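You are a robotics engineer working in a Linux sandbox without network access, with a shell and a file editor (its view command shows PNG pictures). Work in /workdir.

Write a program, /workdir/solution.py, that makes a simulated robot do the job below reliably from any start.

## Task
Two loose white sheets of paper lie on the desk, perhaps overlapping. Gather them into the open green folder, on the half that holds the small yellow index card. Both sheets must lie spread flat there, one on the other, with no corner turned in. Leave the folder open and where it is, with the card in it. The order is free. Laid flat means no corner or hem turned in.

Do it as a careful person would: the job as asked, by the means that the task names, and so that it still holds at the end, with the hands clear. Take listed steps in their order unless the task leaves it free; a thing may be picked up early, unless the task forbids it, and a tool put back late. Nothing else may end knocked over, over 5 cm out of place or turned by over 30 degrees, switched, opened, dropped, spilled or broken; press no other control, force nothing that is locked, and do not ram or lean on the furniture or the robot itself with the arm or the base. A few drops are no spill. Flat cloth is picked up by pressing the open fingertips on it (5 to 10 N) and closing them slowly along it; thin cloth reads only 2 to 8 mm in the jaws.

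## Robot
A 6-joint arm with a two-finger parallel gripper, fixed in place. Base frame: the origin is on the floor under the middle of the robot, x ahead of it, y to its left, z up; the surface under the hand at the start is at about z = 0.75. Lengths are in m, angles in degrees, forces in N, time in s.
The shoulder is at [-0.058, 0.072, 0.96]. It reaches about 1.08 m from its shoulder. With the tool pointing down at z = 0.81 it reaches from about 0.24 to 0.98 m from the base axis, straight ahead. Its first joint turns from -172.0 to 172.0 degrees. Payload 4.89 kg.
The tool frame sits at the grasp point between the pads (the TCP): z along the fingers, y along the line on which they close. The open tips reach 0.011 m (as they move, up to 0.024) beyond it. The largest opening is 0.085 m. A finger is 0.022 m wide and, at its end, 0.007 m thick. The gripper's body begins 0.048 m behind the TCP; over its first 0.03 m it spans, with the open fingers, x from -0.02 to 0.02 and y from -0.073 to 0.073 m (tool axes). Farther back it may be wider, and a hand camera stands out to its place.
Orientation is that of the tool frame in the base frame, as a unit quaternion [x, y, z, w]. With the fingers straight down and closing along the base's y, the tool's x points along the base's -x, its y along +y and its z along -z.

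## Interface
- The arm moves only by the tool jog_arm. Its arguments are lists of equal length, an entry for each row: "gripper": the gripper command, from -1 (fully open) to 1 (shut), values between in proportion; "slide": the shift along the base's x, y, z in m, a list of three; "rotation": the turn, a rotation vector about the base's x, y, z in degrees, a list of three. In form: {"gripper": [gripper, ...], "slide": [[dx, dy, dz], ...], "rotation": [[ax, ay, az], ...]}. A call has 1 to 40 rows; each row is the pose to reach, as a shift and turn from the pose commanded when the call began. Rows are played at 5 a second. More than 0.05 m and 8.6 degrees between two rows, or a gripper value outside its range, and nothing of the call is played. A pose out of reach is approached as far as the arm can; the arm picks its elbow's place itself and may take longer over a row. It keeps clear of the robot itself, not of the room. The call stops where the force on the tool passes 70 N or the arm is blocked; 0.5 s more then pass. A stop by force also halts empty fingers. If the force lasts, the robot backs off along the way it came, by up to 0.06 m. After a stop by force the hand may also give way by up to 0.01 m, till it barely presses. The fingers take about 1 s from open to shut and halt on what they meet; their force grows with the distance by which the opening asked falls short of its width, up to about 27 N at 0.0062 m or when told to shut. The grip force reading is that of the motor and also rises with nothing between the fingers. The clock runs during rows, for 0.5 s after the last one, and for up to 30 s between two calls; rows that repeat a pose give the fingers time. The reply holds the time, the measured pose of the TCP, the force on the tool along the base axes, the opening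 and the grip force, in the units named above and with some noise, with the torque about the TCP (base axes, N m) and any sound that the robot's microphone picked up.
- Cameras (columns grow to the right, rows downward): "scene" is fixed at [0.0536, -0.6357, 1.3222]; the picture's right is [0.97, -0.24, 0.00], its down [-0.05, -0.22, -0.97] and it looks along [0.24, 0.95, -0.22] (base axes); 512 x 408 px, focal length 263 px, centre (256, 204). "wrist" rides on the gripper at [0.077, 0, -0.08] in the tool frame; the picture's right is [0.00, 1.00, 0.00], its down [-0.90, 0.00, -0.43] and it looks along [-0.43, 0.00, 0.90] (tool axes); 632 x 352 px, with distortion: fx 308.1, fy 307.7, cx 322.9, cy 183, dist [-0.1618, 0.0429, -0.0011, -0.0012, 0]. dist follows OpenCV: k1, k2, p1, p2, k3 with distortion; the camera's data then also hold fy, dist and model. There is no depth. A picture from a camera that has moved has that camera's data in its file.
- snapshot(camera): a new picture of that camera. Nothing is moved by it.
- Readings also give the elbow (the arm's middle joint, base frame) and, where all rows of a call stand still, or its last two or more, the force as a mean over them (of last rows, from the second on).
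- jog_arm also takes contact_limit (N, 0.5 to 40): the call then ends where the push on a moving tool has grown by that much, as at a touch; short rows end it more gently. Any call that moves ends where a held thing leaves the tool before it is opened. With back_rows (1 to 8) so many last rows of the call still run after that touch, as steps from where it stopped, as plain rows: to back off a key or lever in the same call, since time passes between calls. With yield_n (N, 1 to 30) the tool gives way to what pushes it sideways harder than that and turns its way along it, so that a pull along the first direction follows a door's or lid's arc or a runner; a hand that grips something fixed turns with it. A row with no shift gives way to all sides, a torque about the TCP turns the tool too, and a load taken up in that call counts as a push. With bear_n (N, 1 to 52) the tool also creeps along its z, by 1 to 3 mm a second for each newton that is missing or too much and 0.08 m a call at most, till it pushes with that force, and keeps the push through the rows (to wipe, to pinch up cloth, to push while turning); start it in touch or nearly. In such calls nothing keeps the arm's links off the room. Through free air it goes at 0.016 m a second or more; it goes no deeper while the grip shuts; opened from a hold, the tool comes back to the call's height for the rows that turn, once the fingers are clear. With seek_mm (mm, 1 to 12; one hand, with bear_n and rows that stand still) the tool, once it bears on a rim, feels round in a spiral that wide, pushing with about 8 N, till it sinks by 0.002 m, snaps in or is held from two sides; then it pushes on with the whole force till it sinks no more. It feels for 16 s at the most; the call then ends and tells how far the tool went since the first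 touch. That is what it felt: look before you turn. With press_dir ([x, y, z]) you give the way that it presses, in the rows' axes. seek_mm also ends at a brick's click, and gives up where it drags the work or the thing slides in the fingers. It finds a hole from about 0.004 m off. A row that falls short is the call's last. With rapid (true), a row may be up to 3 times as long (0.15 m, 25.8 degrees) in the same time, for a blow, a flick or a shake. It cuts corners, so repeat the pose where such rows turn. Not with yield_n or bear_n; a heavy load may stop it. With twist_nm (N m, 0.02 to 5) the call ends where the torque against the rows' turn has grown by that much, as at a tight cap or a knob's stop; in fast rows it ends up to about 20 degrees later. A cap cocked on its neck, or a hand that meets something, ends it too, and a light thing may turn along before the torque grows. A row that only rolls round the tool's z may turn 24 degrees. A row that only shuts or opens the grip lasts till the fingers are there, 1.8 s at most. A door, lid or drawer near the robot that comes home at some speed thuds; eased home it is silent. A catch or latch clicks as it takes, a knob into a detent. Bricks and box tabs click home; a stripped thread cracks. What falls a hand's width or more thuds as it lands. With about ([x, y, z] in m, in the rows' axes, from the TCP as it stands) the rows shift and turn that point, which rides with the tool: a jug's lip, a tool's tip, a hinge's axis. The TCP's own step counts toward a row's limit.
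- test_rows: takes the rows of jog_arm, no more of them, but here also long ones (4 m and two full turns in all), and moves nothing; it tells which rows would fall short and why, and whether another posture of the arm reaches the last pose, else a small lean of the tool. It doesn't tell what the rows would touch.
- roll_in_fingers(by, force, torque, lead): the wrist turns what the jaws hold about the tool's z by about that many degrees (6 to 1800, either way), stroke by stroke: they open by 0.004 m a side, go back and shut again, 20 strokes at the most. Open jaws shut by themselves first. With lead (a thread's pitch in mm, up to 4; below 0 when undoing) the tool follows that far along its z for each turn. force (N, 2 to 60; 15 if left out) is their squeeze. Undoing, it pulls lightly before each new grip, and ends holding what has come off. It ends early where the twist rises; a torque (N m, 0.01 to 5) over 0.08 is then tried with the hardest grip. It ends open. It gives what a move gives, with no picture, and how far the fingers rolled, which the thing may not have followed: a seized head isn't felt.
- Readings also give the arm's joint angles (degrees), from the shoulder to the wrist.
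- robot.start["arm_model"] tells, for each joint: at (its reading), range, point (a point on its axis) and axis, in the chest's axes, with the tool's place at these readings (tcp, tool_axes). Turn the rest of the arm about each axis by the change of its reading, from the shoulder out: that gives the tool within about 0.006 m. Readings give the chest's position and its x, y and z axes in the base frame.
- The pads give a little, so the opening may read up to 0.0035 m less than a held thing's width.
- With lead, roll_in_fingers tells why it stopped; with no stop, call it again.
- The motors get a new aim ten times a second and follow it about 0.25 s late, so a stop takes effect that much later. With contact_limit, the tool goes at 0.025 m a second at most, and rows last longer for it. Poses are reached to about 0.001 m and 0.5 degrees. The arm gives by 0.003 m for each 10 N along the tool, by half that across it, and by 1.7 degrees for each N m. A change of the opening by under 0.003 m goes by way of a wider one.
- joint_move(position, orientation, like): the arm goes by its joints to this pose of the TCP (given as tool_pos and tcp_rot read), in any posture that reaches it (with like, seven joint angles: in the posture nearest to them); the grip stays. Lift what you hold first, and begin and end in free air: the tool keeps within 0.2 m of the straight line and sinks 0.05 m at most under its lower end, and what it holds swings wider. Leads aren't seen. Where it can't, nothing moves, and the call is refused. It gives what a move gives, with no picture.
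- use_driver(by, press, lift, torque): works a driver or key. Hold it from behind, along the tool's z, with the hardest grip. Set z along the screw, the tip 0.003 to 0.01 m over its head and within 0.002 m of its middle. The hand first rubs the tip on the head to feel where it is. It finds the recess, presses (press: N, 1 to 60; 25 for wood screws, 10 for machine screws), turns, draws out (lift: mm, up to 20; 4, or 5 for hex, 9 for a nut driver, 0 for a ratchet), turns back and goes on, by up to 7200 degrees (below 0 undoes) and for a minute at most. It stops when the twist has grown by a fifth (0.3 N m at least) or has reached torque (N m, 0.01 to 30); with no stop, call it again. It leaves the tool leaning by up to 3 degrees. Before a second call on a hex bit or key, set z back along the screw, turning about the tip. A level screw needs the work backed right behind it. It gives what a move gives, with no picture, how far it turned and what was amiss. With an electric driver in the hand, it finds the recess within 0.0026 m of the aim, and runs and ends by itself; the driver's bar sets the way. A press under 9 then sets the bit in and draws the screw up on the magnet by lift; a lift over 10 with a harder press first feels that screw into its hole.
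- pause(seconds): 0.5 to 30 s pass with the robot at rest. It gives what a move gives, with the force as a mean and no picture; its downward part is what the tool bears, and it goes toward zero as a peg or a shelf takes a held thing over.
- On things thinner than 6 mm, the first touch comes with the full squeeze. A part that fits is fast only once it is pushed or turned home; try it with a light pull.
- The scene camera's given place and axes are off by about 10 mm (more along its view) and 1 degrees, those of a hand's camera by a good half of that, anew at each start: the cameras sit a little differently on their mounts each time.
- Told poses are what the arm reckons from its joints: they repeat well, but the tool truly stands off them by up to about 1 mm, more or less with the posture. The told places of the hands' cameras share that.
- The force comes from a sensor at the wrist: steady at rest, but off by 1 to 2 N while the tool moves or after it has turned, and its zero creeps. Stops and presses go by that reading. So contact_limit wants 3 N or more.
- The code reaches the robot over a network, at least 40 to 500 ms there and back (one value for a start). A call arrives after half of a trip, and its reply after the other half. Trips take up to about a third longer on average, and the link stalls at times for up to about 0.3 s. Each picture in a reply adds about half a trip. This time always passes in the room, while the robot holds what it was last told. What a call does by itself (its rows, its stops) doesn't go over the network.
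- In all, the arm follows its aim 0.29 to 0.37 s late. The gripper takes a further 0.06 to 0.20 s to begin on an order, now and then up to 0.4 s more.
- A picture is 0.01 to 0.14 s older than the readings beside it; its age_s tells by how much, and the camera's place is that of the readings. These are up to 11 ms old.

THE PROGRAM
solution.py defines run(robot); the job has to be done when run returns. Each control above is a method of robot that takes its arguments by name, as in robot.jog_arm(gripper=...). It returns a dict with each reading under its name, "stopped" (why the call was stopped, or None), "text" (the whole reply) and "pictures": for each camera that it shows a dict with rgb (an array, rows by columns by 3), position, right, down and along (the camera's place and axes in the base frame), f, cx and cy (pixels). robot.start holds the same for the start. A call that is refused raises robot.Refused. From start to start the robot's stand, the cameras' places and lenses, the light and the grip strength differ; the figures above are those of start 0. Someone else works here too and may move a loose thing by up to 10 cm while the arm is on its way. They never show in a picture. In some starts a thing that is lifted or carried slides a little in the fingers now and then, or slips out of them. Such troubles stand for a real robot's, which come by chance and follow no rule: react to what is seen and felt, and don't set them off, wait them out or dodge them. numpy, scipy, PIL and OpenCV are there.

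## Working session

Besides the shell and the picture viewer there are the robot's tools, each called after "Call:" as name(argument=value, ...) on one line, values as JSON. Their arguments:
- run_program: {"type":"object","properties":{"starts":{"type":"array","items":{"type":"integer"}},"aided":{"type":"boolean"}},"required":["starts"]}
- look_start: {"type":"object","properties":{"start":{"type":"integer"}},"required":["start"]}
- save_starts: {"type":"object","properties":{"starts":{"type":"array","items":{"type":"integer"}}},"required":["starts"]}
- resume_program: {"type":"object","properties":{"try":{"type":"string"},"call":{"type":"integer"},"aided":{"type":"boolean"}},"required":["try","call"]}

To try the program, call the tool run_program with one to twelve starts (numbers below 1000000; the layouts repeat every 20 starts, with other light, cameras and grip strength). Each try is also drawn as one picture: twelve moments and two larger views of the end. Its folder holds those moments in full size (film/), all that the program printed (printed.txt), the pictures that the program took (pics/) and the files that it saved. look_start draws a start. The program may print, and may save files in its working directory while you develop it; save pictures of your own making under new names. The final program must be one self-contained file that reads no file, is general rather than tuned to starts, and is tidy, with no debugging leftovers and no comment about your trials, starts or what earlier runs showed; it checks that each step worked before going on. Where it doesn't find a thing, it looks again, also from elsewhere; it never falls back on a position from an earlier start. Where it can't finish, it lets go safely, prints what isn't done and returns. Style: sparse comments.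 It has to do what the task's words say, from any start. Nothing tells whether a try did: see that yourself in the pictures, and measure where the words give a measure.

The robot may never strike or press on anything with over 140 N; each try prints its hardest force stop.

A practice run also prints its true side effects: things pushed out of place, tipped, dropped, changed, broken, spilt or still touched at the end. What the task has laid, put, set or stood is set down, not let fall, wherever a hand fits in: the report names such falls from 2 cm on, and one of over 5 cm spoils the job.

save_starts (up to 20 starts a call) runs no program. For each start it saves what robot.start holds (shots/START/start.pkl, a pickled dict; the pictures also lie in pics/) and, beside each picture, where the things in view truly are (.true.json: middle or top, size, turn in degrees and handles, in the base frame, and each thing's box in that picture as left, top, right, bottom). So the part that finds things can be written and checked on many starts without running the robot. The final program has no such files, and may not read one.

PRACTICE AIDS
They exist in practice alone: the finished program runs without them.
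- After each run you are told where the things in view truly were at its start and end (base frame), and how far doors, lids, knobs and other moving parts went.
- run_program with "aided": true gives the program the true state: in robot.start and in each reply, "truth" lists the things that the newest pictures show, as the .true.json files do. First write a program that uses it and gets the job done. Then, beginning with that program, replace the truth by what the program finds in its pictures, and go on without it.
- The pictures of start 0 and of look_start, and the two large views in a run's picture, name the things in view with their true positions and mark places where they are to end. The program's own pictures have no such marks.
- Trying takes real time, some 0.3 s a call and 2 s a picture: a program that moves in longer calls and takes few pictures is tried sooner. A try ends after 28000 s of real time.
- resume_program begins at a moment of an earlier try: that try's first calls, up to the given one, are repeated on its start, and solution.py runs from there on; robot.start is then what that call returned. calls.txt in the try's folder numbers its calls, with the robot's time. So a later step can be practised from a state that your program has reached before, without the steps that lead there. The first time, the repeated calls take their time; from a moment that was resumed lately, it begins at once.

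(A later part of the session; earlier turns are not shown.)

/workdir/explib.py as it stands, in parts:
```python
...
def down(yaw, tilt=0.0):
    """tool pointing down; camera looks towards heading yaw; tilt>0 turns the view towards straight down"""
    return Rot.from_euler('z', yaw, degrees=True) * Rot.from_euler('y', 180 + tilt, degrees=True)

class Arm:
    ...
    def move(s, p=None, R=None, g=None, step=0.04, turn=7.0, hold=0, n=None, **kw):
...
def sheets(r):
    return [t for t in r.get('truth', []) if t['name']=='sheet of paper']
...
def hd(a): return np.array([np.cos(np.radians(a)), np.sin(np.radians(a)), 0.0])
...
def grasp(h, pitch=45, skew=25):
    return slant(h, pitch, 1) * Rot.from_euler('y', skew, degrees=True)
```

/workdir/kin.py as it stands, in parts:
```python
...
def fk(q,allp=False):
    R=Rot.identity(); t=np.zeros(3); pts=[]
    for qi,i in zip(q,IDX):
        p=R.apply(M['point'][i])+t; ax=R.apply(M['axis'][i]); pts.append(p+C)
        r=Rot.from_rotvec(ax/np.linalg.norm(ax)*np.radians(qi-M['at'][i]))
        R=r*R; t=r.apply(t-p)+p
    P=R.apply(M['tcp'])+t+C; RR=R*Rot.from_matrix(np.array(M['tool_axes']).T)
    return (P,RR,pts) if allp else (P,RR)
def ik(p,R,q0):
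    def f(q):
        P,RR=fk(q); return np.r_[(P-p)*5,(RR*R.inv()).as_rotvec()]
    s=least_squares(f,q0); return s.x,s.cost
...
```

```bash
cd /workdir; cat > k2.py <<'E'
from kin import *
n,t=hd(45),hd(-45)
def path2(keys,q0,skew):
    q=np.array(q0,float); mx=np.full(6,-999.); mn=np.full(6,999.)
    for (p0,h0,a0),(p1,h1,a1) in zip(keys,keys[1:]):
        rr=9
        for s in np.linspace(0,1,8):
            q,c=ik(np.array(p0)*(1-s)+np.array(p1)*s,grasp(h0*(1-s)+h1*s,a0*(1-s)+a1*s,skew),q); mx=np.maximum(mx,q); mn=np.minimum(mn,q)
            P,_,pts=fk(q,True); rr=min(rr,np.hypot(pts[3][0]-0.06,pts[3][1]))
        print(np.round(P,2),np.round(q),'%.0e'%c,'w1',np.round(pts[3],2),np.round(pts[4],2),'min r %.2f'%rr)
    print(' range',mn.round(),mx.round())
for skew,pt in ((25,45),(25,60),(20,60)):
    e=n*0.255+t*0.44+Z*0.79
    F=np.array([0.277,0.711,0.785]); E=F+0.22*hd(-19)-0.08*hd(71)+Z*0.02
    z=Z*(0.8 if pt==45 else 0.84)
    path2([(e-n*0.06-Z*0.04,45,45),(e,45,45),(n*0.36+t*0.44+z,45,pt),(n*0.45+t*0.36+z,-45,pt),(n*0.46+t*0.2+z,-50,pt),(n*0.48+t*0.02+z,-45,pt),(E,-19,45),(F,-19,45)],[-70,9,135,119,51,-37],skew)
E
python3 k2.py
```

```text
[ 0.49 -0.13  0.79] [-54.  27. 120. 108.  55. -32.] 4e-16 w1 [ 0.31 -0.32  1.01] [ 0.41 -0.25  1.01] min r 0.41
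[ 0.57 -0.06  0.8 ] [-42.  29. 117. 115.  48. -19.] 5e-28 w1 [ 0.38 -0.28  1.01] [ 0.46 -0.18  1.01] min r 0.41
[0.57 0.06 0.8 ] [ -6.  43. 142. 236.  94. 117.] 2e-26 w1 [ 0.31 -0.02  0.88] [0.33 0.11 0.88] min r 0.23
[0.47 0.18 0.8 ] [ 22.  42. 146. 232. 119. 140.] 2e-21 w1 [0.27 0.09 0.89] [0.22 0.21 0.89] min r 0.23
[0.35 0.33 0.8 ] [ 52.  37. 141. 206. 134. 165.] 8e-23 w1 [0.22 0.21 0.91] [0.12 0.29 0.91] min r 0.23
[0.46 0.56 0.81] [ 53.  47. 109. 199. 119. 140.] 2e-24 w1 [0.34 0.38 0.89] [0.24 0.46 0.89] min r 0.27
[0.28 0.71 0.79] [ 75.  54.  92. 176. 132. 162.] 7e-23 w1 [0.2  0.55 0.89] [0.07 0.58 0.89] min r 0.47
 range [-61.  27.  92. 108.  40. -38.] [ 75.  54. 146. 237. 134. 165.]
[ 0.49 -0.13  0.79] [-54.  27. 120. 108.  55. -32.] 4e-16 w1 [ 0.31 -0.32  1.01] [ 0.41 -0.25  1.01] min r 0.41
[ 0.57 -0.06  0.84] [-37.  22. 114. 112.  59.  -5.] 2e-24 w1 [ 0.41 -0.25  1.07] [ 0.49 -0.15  1.07] min r 0.41
[0.57 0.06 0.84] [-11.  24. 142. 204.  85. 119.] 2e-26 w1 [ 0.32 -0.04  0.97] [0.35 0.08 0.97] min r 0.26
[0.47 0.18 0.84] [ 14.  21. 149. 207. 103. 143.] 6e-22 w1 [0.27 0.06 0.97] [0.24 0.18 0.97] min r 0.22
[0.35 0.33 0.84] [ 45.  20. 145. 193. 117. 166.] 4e-23 w1 [0.23 0.18 0.98] [0.14 0.27 0.98] min r 0.22
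[0.46 0.56 0.8 ] [ 53.  47. 109. 199. 119. 140.] 2e-22 w1 [0.34 0.38 0.89] [0.24 0.46 0.89] min r 0.25
[0.28 0.71 0.79] [ 75.  54.  92. 176. 132. 162.] 7e-23 w1 [0.2  0.55 0.89] [0.07 0.58 0.89] min r 0.47
 range [-61.  17.  92. 108.  52. -38.] [ 75.  54. 149. 208. 132. 166.]
[ 0.49 -0.13  0.79] [-55.  25. 124. 115.  53. -30.] 5e-16 w1 [ 0.28 -0.31  1.01] [ 0.39 -0.24  1.01] min r 0.38
[ 0.57 -0.06  0.84] [-37.  20. 118. 119.  59.  -2.] 4e-24 w1 [ 0.39 -0.24  1.07] [ 0.47 -0.14  1.07] min r 0.38
[0.57 0.06 0.84] [ -8.  22. 140. 198.  91. 122.] 2e-27 w1 [ 0.34 -0.03  0.98] [0.35 0.1  0.98] min r 0.26
[0.47 0.18 0.84] [ 16.  18. 147. 197. 107. 146.] 2e-22 w1 [0.28 0.07 0.98] [0.25 0.19 0.98] min r 0.24
[0.35 0.33 0.84] [ 45.  17. 142. 182. 118. 169.] 3e-23 w1 [0.24 0.19 1.  ] [0.15 0.28 1.  ] min r 0.23
[0.46 0.56 0.8 ] [ 54.  46. 106. 191. 123. 144.] 3e-22 w1 [0.34 0.4  0.9 ] [0.23 0.47 0.9 ] min r 0.26
[0.28 0.71 0.79] [ 76.  53.  89. 165. 134. 167.] 8e-23 w1 [0.2  0.56 0.91] [0.08 0.6  0.91] min r 0.49
 range [-62.  16.  89. 115.  53. -37.] [ 76.  53. 147. 200. 134. 169.]
```

```bash
cd /workdir; cat > e3.py <<'E'
LOG = open('log.txt', 'w'); TR = []
def log(*a): print(*a, file=LOG, flush=True)
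def brief(tag, r): log(tag, 't=%.1f'%r['time'], r['tool_pos'], 'F', r['force'], 'op', r['opening'], r['finger_force'], 'j', r.get('joint angles'), r['stopped'] or '')
def pose(t):
    c = np.array(t['own_corners']); e = c[3]-c[0]+c[2]-c[1]
    return c.mean(0), np.degrees(np.arctan2(e[1], e[0]))
STATE = {}
def snap(robot, tag=''):
    r = robot.snapshot(camera='wrist')
    TR.append((tag, r['pictures']['wrist'], r['truth'])); pickle.dump(TR, open('tr.pkl','wb'))
    s = tag
    for t in r['truth']:
        if t['name']=='sheet of paper':
            c, y = pose(t); s += ' | sheet %.4f %.4f %.1f top %.3f op %.2f'%(c[0], c[1], y, t['top_z'], t['lies_open'])
        elif t['name']=='index card': s += ' | card %s %s'%(t['centre'], t['yaw'])
        elif t['name']=='open folder': s += ' | fold %s %s'%(t['top'], t['yaw']); STATE['f'] = t
    log('  ', s); return r
def wrap(a, m=180): return (a+m/2) % m - m/2
def look(robot, a, c, yaw, h, tag, tilt=10):
    R = down(yaw, tilt); ray = R.apply([-np.sin(np.radians(15)), 0, np.cos(np.radians(15))])
    cam = np.array([c[0], c[1], 0.75]) + ray*h/ray[2]
    r = a.move(cam - R.apply([0.077,0,-0.08]), R, g=-1, hold=2); brief('look', r)
    return snap(robot, tag)
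def near(r, c):
    return min((pose(t) for t in sheets(r)), key=lambda p: np.linalg.norm(p[0][:2]-c[:2]))
def press(a, xy, yaw, g, f=4):
    a.move([xy[0],xy[1],0.85], down(yaw), g=g)
    a.move([xy[0],xy[1],0.785], hold=1)
    r = a.move([xy[0],xy[1],0.755], step=0.004, contact_limit=3); brief('touch', r)
    r = a.move(n=3, bear_n=f); brief('bear', r)
def lift(a, dz=0.1):
    a.move(a.p+Z*0.01, n=2); a.move(a.p+Z*dz)
def run(robot):
    a = Arm(robot); base = np.array([0.06,0,0])
    a.move([a.p[0], a.p[1], 1.2])
    for az in (80, 35, -10):
        r = a.move(base+hd(az)*0.5+Z*1.2, down(az), hold=2); brief('fan', r); snap(robot, 'fan%d'%az)
    F = np.array(STATE['f']['top']); fy = STATE['f']['yaw']
    n, t = hd(45), hd(-45); e = F@n - 0.4625; T = base@t + 0.40
    look(robot, a, F, fy+90, 0.40, 'folder0'); look(robot, a, F, fy, 0.40, 'folder1')
    for k in range(2):
        r = look(robot, a, F+hd(-41)*(0.44+0.1*k), 45, 0.50, 'sheets')
        c, y = sorted((pose(s) for s in sheets(r) if np.linalg.norm(pose(s)[0]-F)>0.1), key=lambda p: p[0]@t)[0]
        y = 45+wrap(y-45)
        press(a, c, y, 0.0); z = a.p[2]
        r = a.move(n*(e+0.17)+t*(c@t+0.03)+Z*z, step=0.02, bear_n=4); brief('drag', r)
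        r = a.move(n*(e+0.15)+t*T+Z*z, down(-45), step=0.02, turn=5, bear_n=4); brief('drag', r)
        lift(a)
        r = look(robot, a, n*(e+0.12)+t*T, 45, 0.40, 'staged')
        c, y = near(r, n*(e+0.15)+t*T); y = -45+wrap(y+45)
        press(a, c, y+90, 0.0); z = a.p[2]
        r = a.move(n*(e+0.105-0.045)+t*T+Z*z, down(45), step=0.01, bear_n=4); brief('drag', r)
        lift(a)
        r = look(robot, a, n*(e+0.05)+t*T, 45, 0.36, 'overhang')
        c, y = near(r, n*(e+0.06)+t*T); h = 45+wrap(y+90-45); u = hd(h); c[2] = 0.75
        m = c - u*0.105
        R = grasp(h)
        a.move(m-u*0.07+Z*0.12, R, g=-0.2)
        r = a.move(m-u*0.055+Z*0.008, hold=1); brief('pre', r)
        r = a.move(m+u*0.022+Z*0.008, step=0.012, hold=1); brief('in', r)
        r = a.move(m+u*0.022+Z*0.045, step=0.008); brief('scoop', r)
        r = a.move(m+u*0.008+Z*0.042, g=1, n=8, hold=3); brief('shut', r); snap(robot, 'shut')
        zc = 0.80
        r = a.move(n*(e+0.08)+t*T+Z*zc, step=0.015); brief('carry', r)
        r = a.move(n*(e+0.17)+t*(T-0.08)+Z*zc, grasp(-40), step=0.015, turn=4); brief('carry', r); snap(robot, 'turned')
        r = a.move(n*(e+0.20)+t*(F@t+0.24)+Z*zc, grasp(-35), step=0.02); brief('carry', r)
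        u = hd(fy); v = hd(fy+90); G = np.array([F[0],F[1],0]) - u*(0.105-0.008)
        r = a.move(G+u*0.22-v*0.08+Z*0.81, grasp(fy), step=0.02, turn=4); brief('entry', r); snap(robot, 'entry')
        r = a.move(G+u*0.03+Z*0.80, step=0.012); brief('pull', r); snap(robot, 'pull')
        r = a.move(G+Z*0.786, step=0.006, hold=1); brief('down', r); snap(robot, 'down')
        r = a.move(g=0.7, n=3, hold=2); brief('open', r)
        r = a.move(a.p-u*0.05+Z*0.008, step=0.008); brief('back', r); snap(robot, 'back')
        a.move(a.p+Z*0.15)
        look(robot, a, F, fy, 0.40, 'laid')
        for d, dy in ((u*0.015-v*0.01, 3), (-u*0.015+v*0.01, -3)):
            p = F - v*0.10
            press(a, p, fy+90, 0.0, 3)
            r = a.move(a.p+d, down(fy+90+dy), n=6, bear_n=3); brief('nudge', r)
            lift(a); snap(robot, 'nudged')
        look(robot, a, F, fy, 0.40, 'laid2')
E
cat explib.py e3.py > solution.py
```

```text
(no output)
```

Call:
run_program(starts=[2,0,7,13,16,5], aided=true)

```text
start 2: the program ran to its end; ended at 261 s after 133 calls; force stops 0; side effects: none; picture: runs/004_start2/film.png
truly, at the start (base frame, m): sheet of paper middle [0.633, 0.47, 0.751], its own corners [[0.455, 0.433, 0.75], [0.608, 0.29, 0.75], [0.811, 0.507, 0.752], [0.657, 0.65, 0.751]], 100% lying open; open folder top [0.372, 0.678, 0.751], turned -19.0 degrees; sheet of paper middle [0.779, 0.323, 0.751], its own corners [[0.601, 0.285, 0.75], [0.756, 0.143, 0.75], [0.956, 0.362, 0.751], [0.801, 0.504, 0.752]], 100% lying open; right monitor power key middle [0.824, 0.023, 0.866], slid to -0.0 (shut 0.0, open 0.002); right monitor brighter key middle [0.844, 0.041, 0.867], slid to -0.0 (shut 0.0, open 0.002); right monitor dimmer key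 middle [0.86, 0.055, 0.868], slid to -0.0 (shut 0.0, open 0.002)
truly, at the end (base frame, m): sheet of paper middle [0.376, 0.674, 0.752], its own corners [[0.524, 0.779, 0.753], [0.327, 0.849, 0.751], [0.227, 0.569, 0.751], [0.425, 0.499, 0.751]], 100% lying open; open folder top [0.372, 0.679, 0.751], turned -19.0 degrees; sheet of paper middle [0.378, 0.677, 0.753], its own corners [[0.527, 0.781, 0.754], [0.33, 0.853, 0.752], [0.229, 0.573, 0.752], [0.426, 0.502, 0.752]], 100% lying open; left monitor screen middle [0.517, 0.947, 1.003], turned to 0.0 degrees (shut 0.0, open 12.0); green folder middle [0.368, 0.68, 0.753], turned -19.0 degrees; folder cover middle [0.141, 0.758, 0.751], turned to 180.0 degrees (shut 0.0, open 180.0); left mouse right button middle [0.646, 0.825, 0.772], slid to -0.0 (shut 0.0, open 0.001); left monitor middle [0.539, 0.979, 0.922], turned -42.0 degrees; left computer mouse middle [0.656, 0.854, 0.765], turned -78.0 degrees; ctrl key middle [0.687, 0.87, 0.791], slid to -0.0 (shut 0.0, open 0.003)
truly, parts that move: right monitor power key slides from 0 (shut) to 2 (open) mm: -0 at the start, -0 to -0 on the way, -0 at the end; right monitor brighter key slides from 0 (shut) to 2 (open) mm: -0 at the start, -0 to -0 on the way, -0 at the end; right monitor dimmer key slides from 0 (shut) to 2 (open) mm: -0 at the start, -0 to -0 on the way, -0 at the end; left monitor screen turns from 0 (shut) to 12 (open) degrees: 0 at the start, 0 to 0 on the way, 0 at the end; folder cover turns from 0 (shut) to 180 (open) degrees: 180 at the start, 180 to 180 on the way, 180 at the end; left mouse right button slides from 0 (shut) to 1 (open) mm: -0 at the start, -0 to -0 on the way, -0 at the end; left mouse left button slides from 0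 (shut) to 1 (open) mm: -0 at the start, -0 to -0 on the way, -0 at the end; left monitor power key slides from 0 (shut) to 2 (open) mm: -0 at the start, -0 to -0 on the way, -0 at the end

start 0: the program ran to its end; ended at 243 s after 133 calls; force stops 0; side effects: folder was pushed out of place; index card was pushed out of place; folder cover was changed; picture: runs/004_start0/film.png
truly, at the start (base frame, m): sheet of paper middle [0.704, 0.47, 0.751], its own corners [[0.526, 0.433, 0.75], [0.679, 0.29, 0.75], [0.882, 0.507, 0.752], [0.728, 0.65, 0.751]], 100% lying open; open folder top [0.443, 0.678, 0.751], turned -19.0 degrees; sheet of paper middle [0.849, 0.323, 0.751], its own corners [[0.672, 0.285, 0.75], [0.826, 0.143, 0.75], [1.027, 0.362, 0.751], [0.872, 0.504, 0.752]], 100% lying open; folder cover middle [0.212, 0.758, 0.751], turned to 180.0 degrees (shut 0.0, open 180.0); green folder middle [0.438, 0.68, 0.753], turned -19.0 degrees; index card middle [0.443, 0.678, 0.752], turned -45.0 degrees
truly, at the end (base frame, m): sheet of paper middle [0.342, 0.676, 0.751], its own corners [[0.5, 0.766, 0.751], [0.309, 0.855, 0.75], [0.185, 0.585, 0.751], [0.376, 0.497, 0.75]], 100% lying open; open folder top [0.338, 0.841, 0.751], turned -157.0 degrees; sheet of paper middle [0.358, 0.664, 0.754], its own corners [[0.204, 0.568, 0.75], [0.398, 0.487, 0.75], [0.512, 0.759, 0.75], [0.319, 0.841, 0.752]], 100% lying open; folder cover middle [0.479, 0.902, 0.867], turned to 102.2 degrees (shut 0.0, open 180.0); left monitor screen middle [0.588, 0.947, 1.003], turned to 0.0 degrees (shut 0.0, open 12.0); index card middle [0.461, 0.619, 0.752], turned -125.0 degrees; green folder middle [0.342, 0.843, 0.753], turned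 -157.0 degrees; left mouse right button middle [0.717, 0.825, 0.772], slid to -0.0 (shut 0.0, open 0.001); left monitor middle [0.61, 0.979, 0.922], turned -42.0 degrees; left mouse left button middle [0.747, 0.831, 0.772], slid to -0.0 (shut 0.0, open 0.001); left computer mouse middle [0.727, 0.854, 0.765], turned -78.0 degrees; ctrl key middle [0.758, 0.87, 0.791], slid to -0.0 (shut 0.0, open 0.003); fn key middle [0.775, 0.853, 0.791], slid to -0.0 (shut 0.0, open 0.003)
truly, parts that move: folder cover turns from 0 (shut) to 180 (open) degrees: 180 at the start, 60 to 180 on the way, 102.2 at the end; left monitor screen turns from 0 (shut) to 12 (open) degrees: 0 at the start, 0 to 0 on the way, 0 at the end; left monitor power key slides from 0 (shut) to 2 (open) mm: -0 at the start, -0 to -0 on the way, -0 at the end; left mouse right button slides from 0 (shut) to 1 (open) mm: -0 at the start, -0 to -0 on the way, -0 at the end; left mouse left button slides from 0 (shut) to 1 (open) mm: -0 at the start, -0 to -0 on the way, -0 at the end; ctrl key slides from 0 (shut) to 3 (open) mm: -0 at the start, -0 to -0 on the way, -0 at the end; fn key slides from 0 (shut) to 3 (open) mm: -0 at the start, -0 to -0 on the way, -0 at the end; left monitor brighter key slides from 0 (shut) to 2 (open) mm: -0 at the start, -0 to -0 on the way, -0 at the end

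start 7: the program ran to its end; ended at 288 s after 134 calls; force stops 3, the hardest at 583 N; side effects: folder tipped; folder on the floor; index card was pushed out of place; folder was pushed out of place; picture: runs/004_start7/film.png
truly, at the start (base frame, m): sheet of paper middle [0.668, 0.506, 0.751], its own corners [[0.49, 0.469, 0.75], [0.644, 0.326, 0.75], [0.846, 0.543, 0.752], [0.693, 0.686, 0.751]], 100% lying open; open folder top [0.407, 0.714, 0.751], turned -19.0 degrees; sheet of paper middle [0.814, 0.359, 0.751], its own corners [[0.636, 0.32, 0.75], [0.791, 0.178, 0.75], [0.991, 0.397, 0.751], [0.837, 0.539, 0.752]], 100% lying open
truly, at the end (base frame, m): sheet of paper middle [0.763, 0.433, 0.751], its own corners [[0.596, 0.361, 0.75], [0.775, 0.252, 0.75], [0.93, 0.506, 0.751], [0.75, 0.614, 0.752]], 100% lying open; sheet of paper middle [0.659, 0.16, 0.754], its own corners [[0.48, 0.186, 0.75], [0.577, 0.0, 0.75], [0.837, 0.135, 0.758], [0.742, 0.321, 0.752]], 100% lying open; left monitor screen middle [0.552, 0.983, 1.003], turned to 0.0 degrees (shut 0.0, open 12.0); left monitor dimmer key middle [0.67, 0.848, 0.875], slid to -0.0 (shut 0.0, open 0.002); left mouse right button middle [0.681, 0.86, 0.772], slid to -0.0 (shut 0.0, open 0.001); left mouse wheel middle [0.698, 0.858, 0.769], turned to 0.0 degrees (shut 0.0, open 360.0); left monitor middle [0.574, 1.014, 0.922], turned -42.0 degrees; left mouse left button middle [0.711, 0.867, 0.772], slid to -0.0 (shut 0.0, open 0.001); left computer mouse middle [0.691, 0.889, 0.765], turned -78.0 degrees; ctrl key middle [0.722, 0.905, 0.791], slid to -0.0 (shut 0.0, open 0.003); fn key middle [0.739, 0.888, 0.791], slid to -0.0 (shut 0.0, open 0.003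)
truly, parts that move: left monitor screen turns from 0 (shut) to 12 (open) degrees: 0 at the start, 0 to 0 on the way, 0 at the end; folder cover turns from 0 (shut) to 180 (open) degrees: 180 at the start, 179.6 to 182 on the way, 179.6 at the end; left mouse right button slides from 0 (shut) to 1 (open) mm: -0 at the start, -0 to -0 on the way, -0 at the end; left monitor power key slides from 0 (shut) to 2 (open) mm: -0 at the start, -0 to -0 on the way, -0 at the end; left monitor dimmer key slides from 0 (shut) to 2 (open) mm: -0 at the start, -0 to -0 on the way, -0 at the end; left monitor brighter key slides from 0 (shut) to 2 (open) mm: -0 at the start, -0 to -0 on the way, -0 at the end; left mouse wheel turns from 0 (shut) to 360 (open) degrees: 0 at the start, 0 to 0 on the way, 0 at the end; left mouse left button slides from 0 (shut) to 1 (open) mm: -0 at the start, -0 to -0 on the way, -0 at the end

start 13: the program ran to its end; ended at 244 s after 134 calls; force stops 3, the hardest at 70 N; side effects: index card was pushed out of place; folder cover was changed; folder was dropped, not set down; picture: runs/004_start13/film.png
truly, at the start (base frame, m): sheet of paper middle [0.668, 0.506, 0.751], its own corners [[0.49, 0.469, 0.75], [0.644, 0.325, 0.75], [0.846, 0.543, 0.752], [0.693, 0.686, 0.751]], 100% lying open; open folder top [0.407, 0.714, 0.751], turned -19.0 degrees; sheet of paper middle [0.814, 0.359, 0.751], its own corners [[0.636, 0.32, 0.75], [0.791, 0.178, 0.75], [0.992, 0.397, 0.751], [0.837, 0.539, 0.752]], 100% lying open
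truly, at the end (base frame, m): sheet of paper middle [0.841, 0.451, 0.75], its own corners [[0.719, 0.316, 0.75], [0.927, 0.29, 0.75], [0.963, 0.585, 0.751], [0.755, 0.611, 0.75]], 100% lying open; open folder top [0.392, 0.69, 0.752], turned -19.0 degrees; sheet of paper middle [0.388, 0.723, 0.753], its own corners [[0.294, 0.612, 0.752], [0.423, 0.547, 0.752], [0.54, 0.82, 0.751], [0.345, 0.896, 0.762]], 95% lying open; folder cover middle [0.382, 0.693, 0.755], turned to -0.3 degrees (shut 0.0, open 180.0); left monitor screen middle [0.552, 0.983, 1.003], turned to 0.0 degrees (shut 0.0, open 12.0); left mouse right button middle [0.682, 0.86, 0.772], slid to -0.0 (shut 0.0, open 0.001); left monitor middle [0.575, 1.014, 0.922], turned -42.0 degrees; left mouse left button middle [0.711, 0.866, 0.772], slid to -0.0 (shut 0.0, open 0.001); left computer mouse middle [0.691, 0.889, 0.765], turned -78.0 degrees
truly, parts that move: left monitor screen turns from 0 (shut) to 12 (open) degrees: 0 at the start, 0 to 0 on the way, 0 at the end; folder cover turns from 0 (shut) to 180 (open) degrees: 180 at the start, -0.3 to 182 on the way, -0.3 at the end; left mouse right button slides from 0 (shut) to 1 (open) mm: -0 at the start, -0 to -0 on the way, -0 at the end; left mouse left button slides from 0 (shut) to 1 (open) mm: -0 at the start, -0 to -0 on the way, -0 at the end; left monitor power key slides from 0 (shut) to 2 (open) mm: -0 at the start, -0 to -0 on the way, -0 at the end; left monitor brighter key slides from 0 (shut) to 2 (open) mm: -0 at the start, -0 to -0 on the way, -0 at the end; left monitor dimmer key slides from 0 (shut) to 2 (open) mm: -0 at the start, -0 to -0 on the way, -0 at the end; left mouse wheel turns from 0 (shut) to 360 (open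) degrees: 0 at the start, 0 to 0 on the way, 0 at the end

start 16: the program ran to its end; ended at 246 s after 133 calls; force stops 0; side effects: none; picture: runs/004_start16/film.png
truly, at the start (base frame, m): sheet of paper middle [0.633, 0.47, 0.751], its own corners [[0.455, 0.433, 0.75], [0.608, 0.29, 0.75], [0.811, 0.507, 0.752], [0.657, 0.65, 0.751]], 100% lying open; open folder top [0.372, 0.678, 0.751], turned -19.0 degrees; sheet of paper middle [0.779, 0.323, 0.751], its own corners [[0.601, 0.285, 0.75], [0.756, 0.143, 0.75], [0.956, 0.362, 0.751], [0.801, 0.504, 0.752]], 100% lying open; folder cover middle [0.141, 0.758, 0.751], turned to 180.0 degrees (shut 0.0, open 180.0)
truly, at the end (base frame, m): sheet of paper middle [0.377, 0.674, 0.752], its own corners [[0.526, 0.779, 0.753], [0.328, 0.85, 0.751], [0.228, 0.57, 0.751], [0.426, 0.499, 0.751]], 100% lying open; open folder top [0.372, 0.679, 0.751], turned -19.0 degrees; sheet of paper middle [0.375, 0.676, 0.753], its own corners [[0.524, 0.78, 0.754], [0.327, 0.851, 0.752], [0.227, 0.571, 0.752], [0.424, 0.501, 0.752]], 100% lying open; left monitor screen middle [0.517, 0.947, 1.003], turned to 0.0 degrees (shut 0.0, open 12.0); green folder middle [0.368, 0.68, 0.753], turned -19.0 degrees; folder cover middle [0.141, 0.758, 0.751], turned to 180.0 degrees (shut 0.0, open 180.0); left mouse right button middle [0.646, 0.825, 0.772], slid to -0.0 (shut 0.0, open 0.001); left monitor middle [0.539, 0.979, 0.922], turned -42.0 degrees; left computer mouse middle [0.656, 0.854, 0.765], turned -78.0 degrees; ctrl key middle [0.687, 0.87, 0.791], slid to -0.0 (shut 0.0, open 0.003); fn key middle [0.704, 0.853, 0.791], slid to -0.0 (shut 0.0, open 0.003)
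truly, parts that move: folder cover turns from 0 (shut) to 180 (open) degrees: 180 at the start, 180 to 180 on the way, 180 at the end; right monitor power key slides from 0 (shut) to 2 (open) mm: -0 at the start, -0 to -0 on the way, -0 at the end; left monitor screen turns from 0 (shut) to 12 (open) degrees: 0 at the start, 0 to 0 on the way, 0 at the end; left monitor power key slides from 0 (shut) to 2 (open) mm: -0 at the start, -0 to -0 on the way, -0 at the end; left mouse right button slides from 0 (shut) to 1 (open) mm: -0 at the start, -0 to -0 on the way, -0 at the end; ctrl key slides from 0 (shut) to 3 (open) mm: -0 at the start, -0 to -0 on the way, -0 at the end; fn key slides from 0 (shut) to 3 (open) mm: -0 at the start, -0 to -0 on the way, -0 at the end; right monitor screen turns from 0 (shut) to 12 (open) degrees: 1.6 at the start, 1.6 to 1.6 on the way, 1.6 at the end

start 5: the program ran to its end; ended at 251 s after 133 calls; force stops 0; side effects: none; picture: runs/004_start5/film.png
truly, at the start (base frame, m): sheet of paper middle [0.633, 0.47, 0.751], its own corners [[0.455, 0.433, 0.75], [0.608, 0.29, 0.75], [0.811, 0.508, 0.752], [0.657, 0.651, 0.751]], 100% lying open; open folder top [0.372, 0.679, 0.751], turned -19.0 degrees; sheet of paper middle [0.778, 0.323, 0.751], its own corners [[0.601, 0.285, 0.75], [0.756, 0.143, 0.75], [0.956, 0.362, 0.751], [0.801, 0.504, 0.752]], 100% lying open; index card middle [0.372, 0.679, 0.752], turned -45.0 degrees; green folder middle [0.367, 0.68, 0.753], turned -19.0 degrees; folder cover middle [0.141, 0.758, 0.751], turned to 180.0 degrees (shut 0.0, open 180.0)
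truly, at the end (base frame, m): sheet of paper middle [0.376, 0.676, 0.752], its own corners [[0.523, 0.782, 0.753], [0.325, 0.85, 0.751], [0.228, 0.57, 0.751], [0.426, 0.501, 0.751]], 100% lying open; open folder top [0.372, 0.679, 0.751], turned -19.0 degrees; sheet of paper middle [0.377, 0.678, 0.753], its own corners [[0.525, 0.784, 0.754], [0.326, 0.852, 0.752], [0.229, 0.571, 0.752], [0.428, 0.503, 0.752]], 100% lying open; left monitor screen middle [0.517, 0.948, 1.003], turned to 0.0 degrees (shut 0.0, open 12.0); green folder middle [0.367, 0.68, 0.753], turned -19.0 degrees; left monitor dimmer key middle [0.634, 0.812, 0.875], slid to -0.0 (shut 0.0, open 0.002); folder cover middle [0.141, 0.758, 0.751], turned to 180.0 degrees (shut 0.0, open 180.0); left mouse right button middle [0.646, 0.825, 0.772], slid to -0.0 (shut 0.0, open 0.001); left monitor middle [0.539, 0.979, 0.922], turned -42.0 degrees; left mouse left button middle [0.676, 0.831, 0.772], slid to -0.0 (shut 0.0, open 0.001); left computer mouse middle [0.656, 0.854, 0.765], turned -78.0 degrees; ctrl key middle [0.687, 0.87, 0.791], slid to -0.0 (shut 0.0, open 0.003); fn key middle [0.704, 0.853, 0.791], slid to -0.0 (shut 0.0, open 0.003)
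truly, parts that move: folder cover turns from 0 (shut) to 180 (open) degrees: 180 at the start, 180 to 180 on the way, 180 at the end; right monitor power key slides from 0 (shut) to 2 (open) mm: -0 at the start, -0 to -0 on the way, -0 at the end; left monitor screen turns from 0 (shut) to 12 (open) degrees: 0 at the start, 0 to 0 on the way, 0 at the end; left monitor power key slides from 0 (shut) to 2 (open) mm: -0 at the start, -0 to -0 on the way, -0 at the end; left monitor dimmer key slides from 0 (shut) to 2 (open) mm: -0 at the start, -0 to -0 on the way, -0 at the end; left mouse right button slides from 0 (shut) to 1 (open) mm: -0 at the start, -0 to -0 on the way, -0 at the end; left mouse left button slides from 0 (shut) to 1 (open) mm: -0 at the start, -0 to -0 on the way, -0 at the end; ctrl key slides from 0 (shut) to 3 (open) mm: -0 at the start, -0 to -0 on the way, -0 at the end
```

```bash
cd /workdir; cut -c1-215 runs/004_start0/log.txt | sed 's/stopped in row \([0-9]*\): the force on the tool changed.*/TOUCH/' | head -48
```

```text
fan t=5.0 [0.1464, 0.4922, 1.2001] F [2.3, -0.6, -7.9] op 0.0851 0.1 j [64.5, -0.7, 0.0, 82.3, 81.4, 90.1, -15.4] 
   fan80 | sheet 0.7038 0.4700 47.0 top 0.752 op 1.00 | fold [0.443, 0.678, 0.751] -19.0 | sheet 0.8492 0.3235 47.5 top 0.752 op 1.00
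fan t=8.2 [0.4697, 0.2865, 1.1999] F [1.3, -0.5, -4.1] op 0.0851 0.0 j [19.4, -0.7, 0.0, 82.3, 81.4, 90.0, -15.5] 
   fan35 | sheet 0.7038 0.4700 47.0 top 0.752 op 1.00 | fold [0.443, 0.678, 0.751] -19.0 | sheet 0.8492 0.3235 47.5 top 0.752 op 1.00
fan t=11.5 [0.5525, -0.0869, 1.2004] F [-0.2, -0.3, 0.4] op 0.0851 0.1 j [-25.6, -0.7, 0.0, 82.2, 81.3, 90.0, -15.5] 
   fan-10 | sheet 0.7038 0.4700 47.0 top 0.752 op 1.00 | fold [0.443, 0.678, 0.751] -19.0 | sheet 0.8492 0.3235 47.5 top 0.752 op 1.00
look t=17.1 [0.4515, 0.7032, 1.0569] F [2.3, -1.3, -7.3] op 0.0851 0.0 j [52.2, 61.4, 0.0, 6.3, 58.5, 93.1, -18.3] 
   folder0 | sheet 0.7038 0.4700 47.0 top 0.752 op 1.00 | fold [0.443, 0.678, 0.751] -19.0 | sheet 0.8492 0.3235 47.5 top 0.752 op 1.00 | card [0.443, 0.678, 0.752] -45.0
look t=21.0 [0.4686, 0.669, 1.0578] F [-0.6, -0.1, 1.4] op 0.0851 0.2 j [45.9, 43.6, 0.0, 41.1, 80.3, 80.9, 64.3] 
   folder1 | sheet 0.7038 0.4700 47.0 top 0.752 op 1.00 | fold [0.443, 0.678, 0.751] -19.0 | sheet 0.8492 0.3235 47.5 top 0.752 op 1.00 | card [0.443, 0.678, 0.752] -45.0
look t=24.2 [0.6419, 0.5224, 1.1114] F [0.7, -0.5, -2.6] op 0.0851 0.1 j [31.2, 58.7, 0.0, 3.1, 52.5, 87.2, 15.1] 
   sheets | sheet 0.7038 0.4700 47.0 top 0.752 op 1.00 | fold [0.443, 0.678, 0.751] -19.0 | sheet 0.8492 0.3235 47.5 top 0.752 op 1.00 | card [0.443, 0.678, 0.752] -45.0
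touch t=30.1 [0.5587, 0.5915, 0.7458] F [-0.4, 0.0, 6.6] op 0.0823 3.1 j [38.2, 52.7, 0.0, 73.7, 127.5, 84.9, 20.1] TOUCH
bear t=31.5 [0.5589, 0.591, 0.749] F [1.1, 0.6, 7.8] op 0.0789 4.7 j [38.2, 52.4, 0.0, 73.8, 127.3, 84.9, 20.0] 
drag t=36.2 [0.4919, 0.2154, 0.7455] F [0.7, 1.8, 7.8] op 0.0828 3.0 j [7.8, 26.5, 0.0, 127.1, 151.9, 85.0, -10.5] 
drag t=39.5 [0.6514, 0.0269, 0.7537] F [-2.8, 2.9, 13.1] op 0.0665 3.9 j [-10.6, 34.7, 0.0, 108.1, 142.4, 89.8, 34.1] 
look t=45.6 [0.65, 0.024, 1.0567] F [0.4, -0.1, -4.7] op 0.0851 0.0 j [-7.5, 16.5, 0.0, 82.6, 93.0, 98.0, -51.7] 
   staged | sheet 0.8085 0.0312 43.0 top 0.754 op 1.00 | fold [0.598, 0.146, 0.751] -49.0 | sheet 0.8670 0.2137 89.4 top 0.810 op 0.92 | card [0.598, 0.146, 0.752] -75.0
touch t=52.0 [0.809, 0.0305, 0.7734] F [-0.1, 1.4, -0.3] op 0.0421 0.1 j [-8.0, 48.4, 0.0, 76.9, 125.3, 90.0, -140.9] TOUCH
bear t=53.4 [0.8088, 0.0306, 0.7733] F [0.5, 0.2, 4.6] op 0.0423 0.3 j [-7.9, 48.4, 0.0, 77.1, 125.6, 90.0, -140.9] 
drag t=58.9 [0.5882, -0.0365, 0.7742] F [-0.7, 1.2, 5.8] op 0.0423 0.0 j [-18.8, 26.6, 0.0, 119.0, 145.6, 89.6, -63.8] 
look t=63.2 [0.6028, -0.0226, 1.0184] F [-0.9, 0.9, 3.5] op 0.0851 0.0 j [-12.6, 11.1, 0.0, 95.3, 101.0, 98.9, -57.3] 
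   overhang | sheet 0.5920 -0.0358 -43.0 top 0.755 op 1.00 | fold [0.597, 0.146, 0.751] -49.0 | sheet 0.8905 0.1777 76.5 top 0.765 op 1.00 | card [0.586, 0.161, 0.753] -89.0
pre t=68.4 [0.4827, -0.1529, 0.7581] F [-5.3, -0.7, 14.9] op 0.0515 0.1 j [-55.6, 32.5, 0.0, 117.6, 109.2, 58.0, -35.3] 
in t=70.7 [0.5351, -0.0963, 0.7582] F [-5.8, -0.3, 14.7] op 0.0515 0.1 j [-46.9, 33.6, 0.0, 117.0, 114.5, 52.6, -27.0] 
scoop t=72.5 [0.5352, -0.0964, 0.795] F [-5.2, -0.3, 13.7] op 0.0515 0.0 j [-46.9, 28.9, 0.0, 116.6, 109.4, 52.6, -27.0] 
shut t=75.4 [0.5261, -0.1069, 0.792] F [-4.7, 0.9, 14.0] op 0.0016 27.0 j [-48.5, 29.0, 0.0, 116.8, 108.8, 53.5, -28.6] 
   shut | sheet 0.5938 -0.0330 -43.2 top 0.789 op 1.00 | fold [0.597, 0.146, 0.751] -49.0 | sheet 0.8905 0.1777 76.5 top 0.765 op 1.00 | card [0.587, 0.163, 0.753] -88.0
carry t=77.9 [0.6032, -0.0223, 0.8009] F [-4.0, -0.2, 14.3] op 0.0016 27.0 j [-35.9, 31.4, 0.0, 113.3, 116.6, 46.6, -14.7] 
carry t=83.0 [0.61, 0.0977, 0.8002] F [-6.6, 1.9, 21.3] op 0.0016 27.2 j [-2.6, 43.0, 0.0, 136.2, 229.1, 92.7, 115.5] 
   turned | sheet 0.6867 0.0352 -129.2 top 0.797 op 0.98 | fold [0.597, 0.146, 0.751] -49.0 | sheet 0.9195 0.1643 89.4 top 0.764 op 1.00 | card [0.674, 0.244, 0.752] -15.0
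carry t=86.9 [0.4267, 0.3232, 0.7999] F [-6.5, 1.3, 21.1] op 0.0016 27.3 j [40.0, 41.1, 0.0, 139.6, 222.7, 120.3, 142.5] 
entry t=90.4 [0.5331, 0.5626, 0.8106] F [-6.4, 0.8, 20.4] op 0.0016 26.9 j [47.3, 49.0, 0.0, 102.6, 196.8, 114.5, 135.5] 
   entry | sheet 0.6250 0.5320 -108.9 top 0.807 op 0.97 | fold [0.597, 0.146, 0.751] -49.0 | sheet 0.9195 0.1643 89.4 top 0.764 op 1.00 | card [0.674, 0.244, 0.752] -15.0
pull t=94.9 [0.3798, 0.6996, 0.8001] F [-6.1, 1.2, 21.4] op 0.0016 26.7 j [66.3, 53.6, 0.0, 90.2, 180.4, 127.1, 152.2] 
   pull | sheet 0.4735 0.6687 -108.7 top 0.797 op 0.98 | fold [0.597, 0.146, 0.751] -49.0 | sheet 0.9195 0.1643 89.4 top 0.764 op 1.00
down t=97.2 [0.3508, 0.7097, 0.7866] F [-6.0, 1.2, 20.7] op 0.0016 27.1 j [69.0, 55.1, 0.0, 89.3, 179.4, 128.6, 154.9] 
   down | sheet 0.4460 0.6783 -108.7 top 0.784 op 1.00 | fold [0.597, 0.146, 0.751] -49.0 | sheet 0.9195 0.1643 89.4 top 0.764 op 1.00
open t=99.1 [0.3509, 0.7097, 0.7866] F [-5.4, 1.5, 20.7] op 0.0131 0.0 j [69.0, 55.1, 0.0, 89.3, 179.4, 128.6, 154.9] 
back t=101.2 [0.3037, 0.7258, 0.7936] F [-7.2, 1.4, 20.4] op 0.0131 0.1 j [73.3, 54.4, 0.0, 88.2, 174.5, 131.0, 159.6] 
   back | sheet 0.4460 0.6785 -108.7 top 0.756 op 1.00 | fold [0.597, 0.146, 0.751] -49.0 | sheet 0.9195 0.1643 89.4 top 0.764 op 1.00
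look t=106.8 [0.4688, 0.669, 1.0582] F [-3.8, 1.0, 10.5] op 0.0851 0.0 j [45.8, 43.8, 0.0, 40.7, 79.9, 80.8, 64.5] 
   laid | sheet 0.4460 0.6785 -108.7 top 0.756 op 1.00 | fold [0.597, 0.146, 0.751] -49.0 | sheet 0.9195 0.1643 89.4 top 0.764 op 1.00
touch t=113.3 [0.4109, 0.5833, 0.7731] F [-0.6, 0.0, 0.5] op 0.0432 0.1 j [47.7, 41.1, 0.0, 91.3, 132.1, 90.2, -23.2] TOUCH
bear t=114.6 [0.4111, 0.5834, 0.7731] F [-1.2, -0.2, 4.4] op 0.0432 0.2 j [47.7, 41.2, 0.0, 91.3, 132.2, 90.2, -23.2] 
nudge t=116.5 [0.4216, 0.5687, 0.7733] F [-0.3, -0.5, 2.0] op 0.0432 0.3 j [46.1, 40.3, 0.0, 93.0, 133.3, 90.0, -28.1] 
   nudged | sheet 0.4507 0.6660 -105.3 top 0.756 op 1.00 | fold [0.597, 0.146, 0.751] -49.0 | sheet 0.9195 0.1643 89.4 top 0.764 op 1.00 | card [0.674, 0.244, 0.752] -15.0
touch t=122.9 [0.41, 0.5839, 0.7733] F [0.2, 0.5, -0.3] op 0.0432 0.1 j [47.7, 41.0, 0.0, 91.6, 132.7, 90.0, -23.2] TOUCH
```

```bash
cd /workdir; for s in 7 13; do echo == $s; cut -c1-215 runs/004_start$s/log.txt | sed 's/stopped in row \([0-9]*\): the force on the tool changed.*/TOUCH/' | sed -n '14,40p'; done
```

```text
== 7
bear t=34.5 [0.5574, 0.5795, 0.7707] F [-0.3, -0.9, 4.1] op 0.0433 0.4 j [38.4, 49.8, 0.0, 75.0, 125.5, 87.4, 16.4] 
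drag t=38.9 [0.456, 0.2516, 0.7707] F [3.8, 2.7, 6.5] op 0.0433 0.9 j [14.2, 21.5, 0.0, 129.4, 150.8, 86.9, -7.8] 
drag t=42.8 [0.6519, 0.0269, 0.7716] F [-1.7, -0.3, 5.0] op 0.0425 0.0 j [-10.4, 32.8, 0.0, 107.8, 140.2, 90.1, 34.5] 
look t=49.4 [0.6502, 0.0245, 1.0567] F [0.9, -0.5, -1.2] op 0.085 0.1 j [-7.4, 16.6, 0.0, 82.4, 92.9, 98.0, -52.0] 
   staged | sheet 0.6608 0.4602 70.4 top 0.751 op 1.00 | fold [0.407, 0.714, 0.751] -19.0 | sheet 0.8145 0.3580 49.0 top 0.751 op 1.00
touch t=56.5 [0.8143, 0.3579, 0.7724] F [0.4, -0.8, -0.1] op 0.0429 0.4 j [16.1, 59.7, 0.0, 54.5, 114.0, 90.0, 57.0] TOUCH
bear t=57.9 [0.8146, 0.358, 0.7723] F [-1.0, -1.0, 5.0] op 0.0429 0.4 j [16.1, 59.7, 0.0, 54.4, 114.1, 90.0, 57.1] 
drag t=68.8 [0.589, -0.0376, 0.7723] F [1.2, 2.5, 5.5] op 0.0433 1.5 j [-18.6, 27.0, 0.0, 118.7, 145.7, 90.3, -63.8] 
look t=73.6 [0.6022, -0.0229, 1.0156] F [0.5, 1.4, -2.0] op 0.085 0.1 j [-12.9, 10.9, 0.0, 96.0, 101.8, 98.4, -57.4] 
   overhang | sheet 0.6268 0.4168 71.0 top 0.751 op 1.00 | fold [0.407, 0.714, 0.751] -19.0 | sheet 0.5880 -0.0390 135.0 top 0.751 op 0.99
pre t=79.3 [0.4745, -0.152, 0.7556] F [0.2, 0.3, 1.2] op 0.0515 0.0 j [-56.9, 31.8, 0.0, 119.9, 111.3, 57.5, -34.7] 
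in t=81.8 [0.5287, -0.0976, 0.7553] F [-0.4, -0.3, 1.2] op 0.0515 0.0 j [-48.0, 33.2, 0.0, 119.1, 116.9, 52.1, -26.0] 
scoop t=83.6 [0.5284, -0.0978, 0.7922] F [-0.4, 0.0, 1.3] op 0.0515 0.0 j [-48.0, 28.2, 0.0, 118.7, 111.6, 52.1, -26.0] 
shut t=86.7 [0.5194, -0.1079, 0.7899] F [0.7, 0.0, 0.8] op 0.0016 37.8 j [-49.6, 28.3, 0.0, 118.9, 110.9, 52.9, -27.6] 
   shut | sheet 0.6268 0.4168 71.0 top 0.751 op 1.00 | fold [0.407, 0.714, 0.751] -19.0 | sheet 0.5913 -0.0348 134.9 top 0.785 op 0.99
carry t=89.5 [0.6019, -0.0224, 0.7976] F [0.4, 0.2, 1.7] op 0.0016 38.0 j [-36.2, 31.2, 0.0, 115.0, 119.7, 46.0, -12.5] 
carry t=94.7 [0.6093, 0.0975, 0.797] F [-0.6, -1.1, 1.1] op 0.0016 37.6 j [-2.5, 43.5, 0.0, 136.1, 229.5, 93.0, 115.4] 
   turned | sheet 0.6268 0.4168 71.0 top 0.751 op 1.00 | fold [0.407, 0.714, 0.751] -19.0 | sheet 0.6895 0.0330 50.2 top 0.793 op 0.99
carry t=99.8 [0.39, 0.3592, 0.7978] F [-1.3, -0.1, 1.2] op 0.0016 37.3 j [48.3, 40.3, 0.0, 137.7, 215.6, 125.8, 150.2] 
entry t=103.4 [0.4969, 0.5986, 0.8073] F [-0.4, 0.2, 1.6] op 0.0016 37.6 j [52.3, 49.9, 0.0, 100.0, 193.1, 118.1, 139.8] 
   entry | sheet 0.6630 0.4922 73.0 top 0.751 op 1.00 | fold [0.407, 0.714, 0.751] -19.0 | sheet 0.5923 0.5655 68.4 top 0.805 op 0.98 | card [0.407, 0.714, 0.752] -45.0
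pull t=108.3 [0.3424, 0.7361, 0.797] F [-0.3, -0.7, 1.8] op 0.0012 38.2 j [70.4, 55.8, 0.0, 84.8, 174.5, 129.3, 156.4] 
   pull | sheet 0.6620 0.4940 73.6 top 0.751 op 1.00 | fold [0.407, 0.714, 0.751] -19.0 | sheet 0.4407 0.7047 70.4 top 0.793 op 1.00 | card [0.407, 0.714, 0.752] -45.0
down t=111.0 [0.3147, 0.7456, 0.7835] F [-0.5, -0.6, 1.5] op 0.0012 37.9 j [72.9, 57.3, 0.0, 83.6, 173.2, 130.6, 159.0] 
   down | sheet 0.6620 0.4940 73.6 top 0.751 op 1.00 | fold [0.407, 0.714, 0.751] -19.0 | sheet 0.4148 0.7143 70.8 top 0.779 op 1.00 | card [0.407, 0.714, 0.752] -45.0
open t=113.6 [0.3148, 0.7456, 0.7837] F [-0.7, -0.4, 1.3] op 0.0129 0.0 j [72.8, 57.3, 0.0, 83.6, 173.2, 130.6, 159.0] 
back t=115.9 [0.2671, 0.7616, 0.7916] F [-0.4, -0.4, 1.1] op 0.0129 0.0 j [77.0, 56.9, 0.0, 81.8, 167.9, 132.7, 163.8] 
== 13
bear t=30.3 [0.5551, 0.5825, 0.7737] F [-1.7, -0.3, 5.3] op 0.0425 0.6 j [38.4, 49.6, 0.0, 74.8, 125.1, 86.4, 15.7] 
drag t=34.7 [0.456, 0.2524, 0.7709] F [2.8, 3.7, 5.9] op 0.0437 1.0 j [13.9, 21.6, 0.0, 129.0, 149.7, 86.2, -8.8] 
drag t=36.5 [0.5092, 0.188, 0.7715] F [0.1, 0.5, 3.4] op 0.0433 0.4 j [5.3, 23.2, 0.0, 125.6, 147.4, 87.2, 1.0] stopped in row 6: the force on the tool passed its limit at 70 N (the readings are from after the stop)
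look t=41.4 [0.6497, 0.0252, 1.0575] F [1.2, 1.6, -0.2] op 0.085 0.0 j [-7.5, 16.5, 0.0, 82.4, 92.6, 97.6, -52.1] 
   staged | sheet 0.6555 0.4597 71.4 top 0.751 op 1.00 | fold [0.407, 0.714, 0.751] -19.0 | sheet 0.8157 0.3570 48.6 top 0.751 op 1.00
touch t=47.9 [0.8155, 0.3576, 0.7731] F [0.3, -0.2, -0.1] op 0.0425 0.1 j [16.1, 59.7, 0.0, 54.2, 113.9, 90.1, 57.5] TOUCH
bear t=49.2 [0.8158, 0.3578, 0.773] F [-0.4, -0.4, 5.5] op 0.0425 0.5 j [16.1, 59.8, 0.0, 54.2, 114.0, 90.1, 57.4] 
drag t=59.9 [0.5887, -0.0367, 0.773] F [2.4, 2.5, 5.3] op 0.0425 0.2 j [-18.6, 26.9, 0.0, 118.8, 145.7, 90.1, -64.0] 
look t=64.2 [0.6031, -0.0223, 1.0174] F [2.8, 2.2, 1.7] op 0.085 0.0 j [-12.7, 11.1, 0.0, 95.6, 101.4, 98.7, -57.2] 
   overhang | sheet 0.6497 0.4495 68.8 top 0.751 op 1.00 | fold [0.407, 0.714, 0.751] -19.0 | sheet 0.5882 -0.0360 135.3 top 0.751 op 1.00
pre t=69.4 [0.4758, -0.1493, 0.7569] F [-0.8, 0.7, -1.0] op 0.0507 0.0 j [-56.5, 31.7, 0.0, 119.9, 111.1, 57.4, -34.6] 
in t=71.7 [0.5295, -0.0945, 0.7569] F [-1.4, -0.5, -1.0] op 0.0507 0.1 j [-47.6, 33.0, 0.0, 119.1, 116.7, 51.9, -26.0] 
scoop t=73.4 [0.5294, -0.0946, 0.794] F [-0.8, 0.6, -1.6] op 0.0507 0.1 j [-47.7, 28.0, 0.0, 118.7, 111.4, 52.0, -26.0] 
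shut t=76.3 [0.5205, -0.1046, 0.7916] F [-0.6, 0.4, -1.3] op 0.0016 38.6 j [-49.2, 28.1, 0.0, 118.9, 110.6, 52.8, -27.6] 
   shut | sheet 0.6497 0.4495 68.8 top 0.751 op 1.00 | fold [0.407, 0.714, 0.751] -19.0 | sheet 0.5920 -0.0323 135.1 top 0.787 op 1.00
carry t=78.8 [0.6028, -0.0222, 0.7992] F [-1.3, 0.7, -1.7] op 0.0016 39.0 j [-36.1, 31.2, 0.0, 114.6, 118.9, 46.0, -13.0] 
carry t=83.9 [0.61, 0.0978, 0.799] F [-3.9, -3.1, -1.9] op 0.0016 38.3 j [-2.5, 43.1, 0.0, 136.1, 229.1, 93.0, 115.7] 
   turned | sheet 0.6497 0.4495 68.8 top 0.751 op 1.00 | fold [0.407, 0.714, 0.751] -19.0 | sheet 0.6880 0.0335 50.0 top 0.794 op 0.99
carry t=88.5 [0.3907, 0.3587, 0.7991] F [-3.6, -2.7, -1.2] op 0.0016 38.6 j [48.2, 40.1, 0.0, 137.7, 215.5, 125.8, 150.4] 
entry t=92.0 [0.4969, 0.599, 0.8091] F [-3.3, -3.3, -1.3] op 0.0016 39.0 j [52.4, 49.7, 0.0, 99.8, 192.6, 118.3, 139.9] 
   entry | sheet 0.6740 0.5245 70.1 top 0.751 op 1.00 | fold [0.407, 0.714, 0.751] -19.0 | sheet 0.5897 0.5643 68.4 top 0.805 op 0.98 | card [0.407, 0.714, 0.752] -45.0
pull t=96.5 [0.3431, 0.7363, 0.7988] F [-3.8, -2.4, -1.6] op 0.0016 38.7 j [70.4, 55.6, 0.0, 84.7, 174.1, 129.3, 156.4] 
   pull | sheet 0.6640 0.5373 73.4 top 0.751 op 1.00 | fold [0.407, 0.714, 0.751] -19.0 | sheet 0.4398 0.7035 70.8 top 0.794 op 0.99 | card [0.407, 0.714, 0.752] -45.0
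down t=98.8 [0.3154, 0.746, 0.7855] F [-3.1, -3.0, -1.2] op 0.0016 38.6 j [72.8, 57.1, 0.0, 83.5, 172.7, 130.6, 159.1] 
   down | sheet 0.6640 0.5373 73.4 top 0.751 op 1.00 | fold [0.407, 0.714, 0.751] -19.0 | sheet 0.4130 0.7125 70.5 top 0.781 op 1.00 | card [0.407, 0.714, 0.752] -45.0
open t=100.8 [0.3154, 0.746, 0.7856] F [-3.4, -2.5, -1.6] op 0.0133 0.1 j [72.8, 57.1, 0.0, 83.5, 172.8, 130.7, 159.1] 
back t=102.9 [0.2678, 0.7622, 0.7933] F [-2.9, -2.2, -1.2] op 0.0133 0.1 j [76.9, 56.8, 0.0, 81.6, 167.3, 132.8, 163.9] 
```

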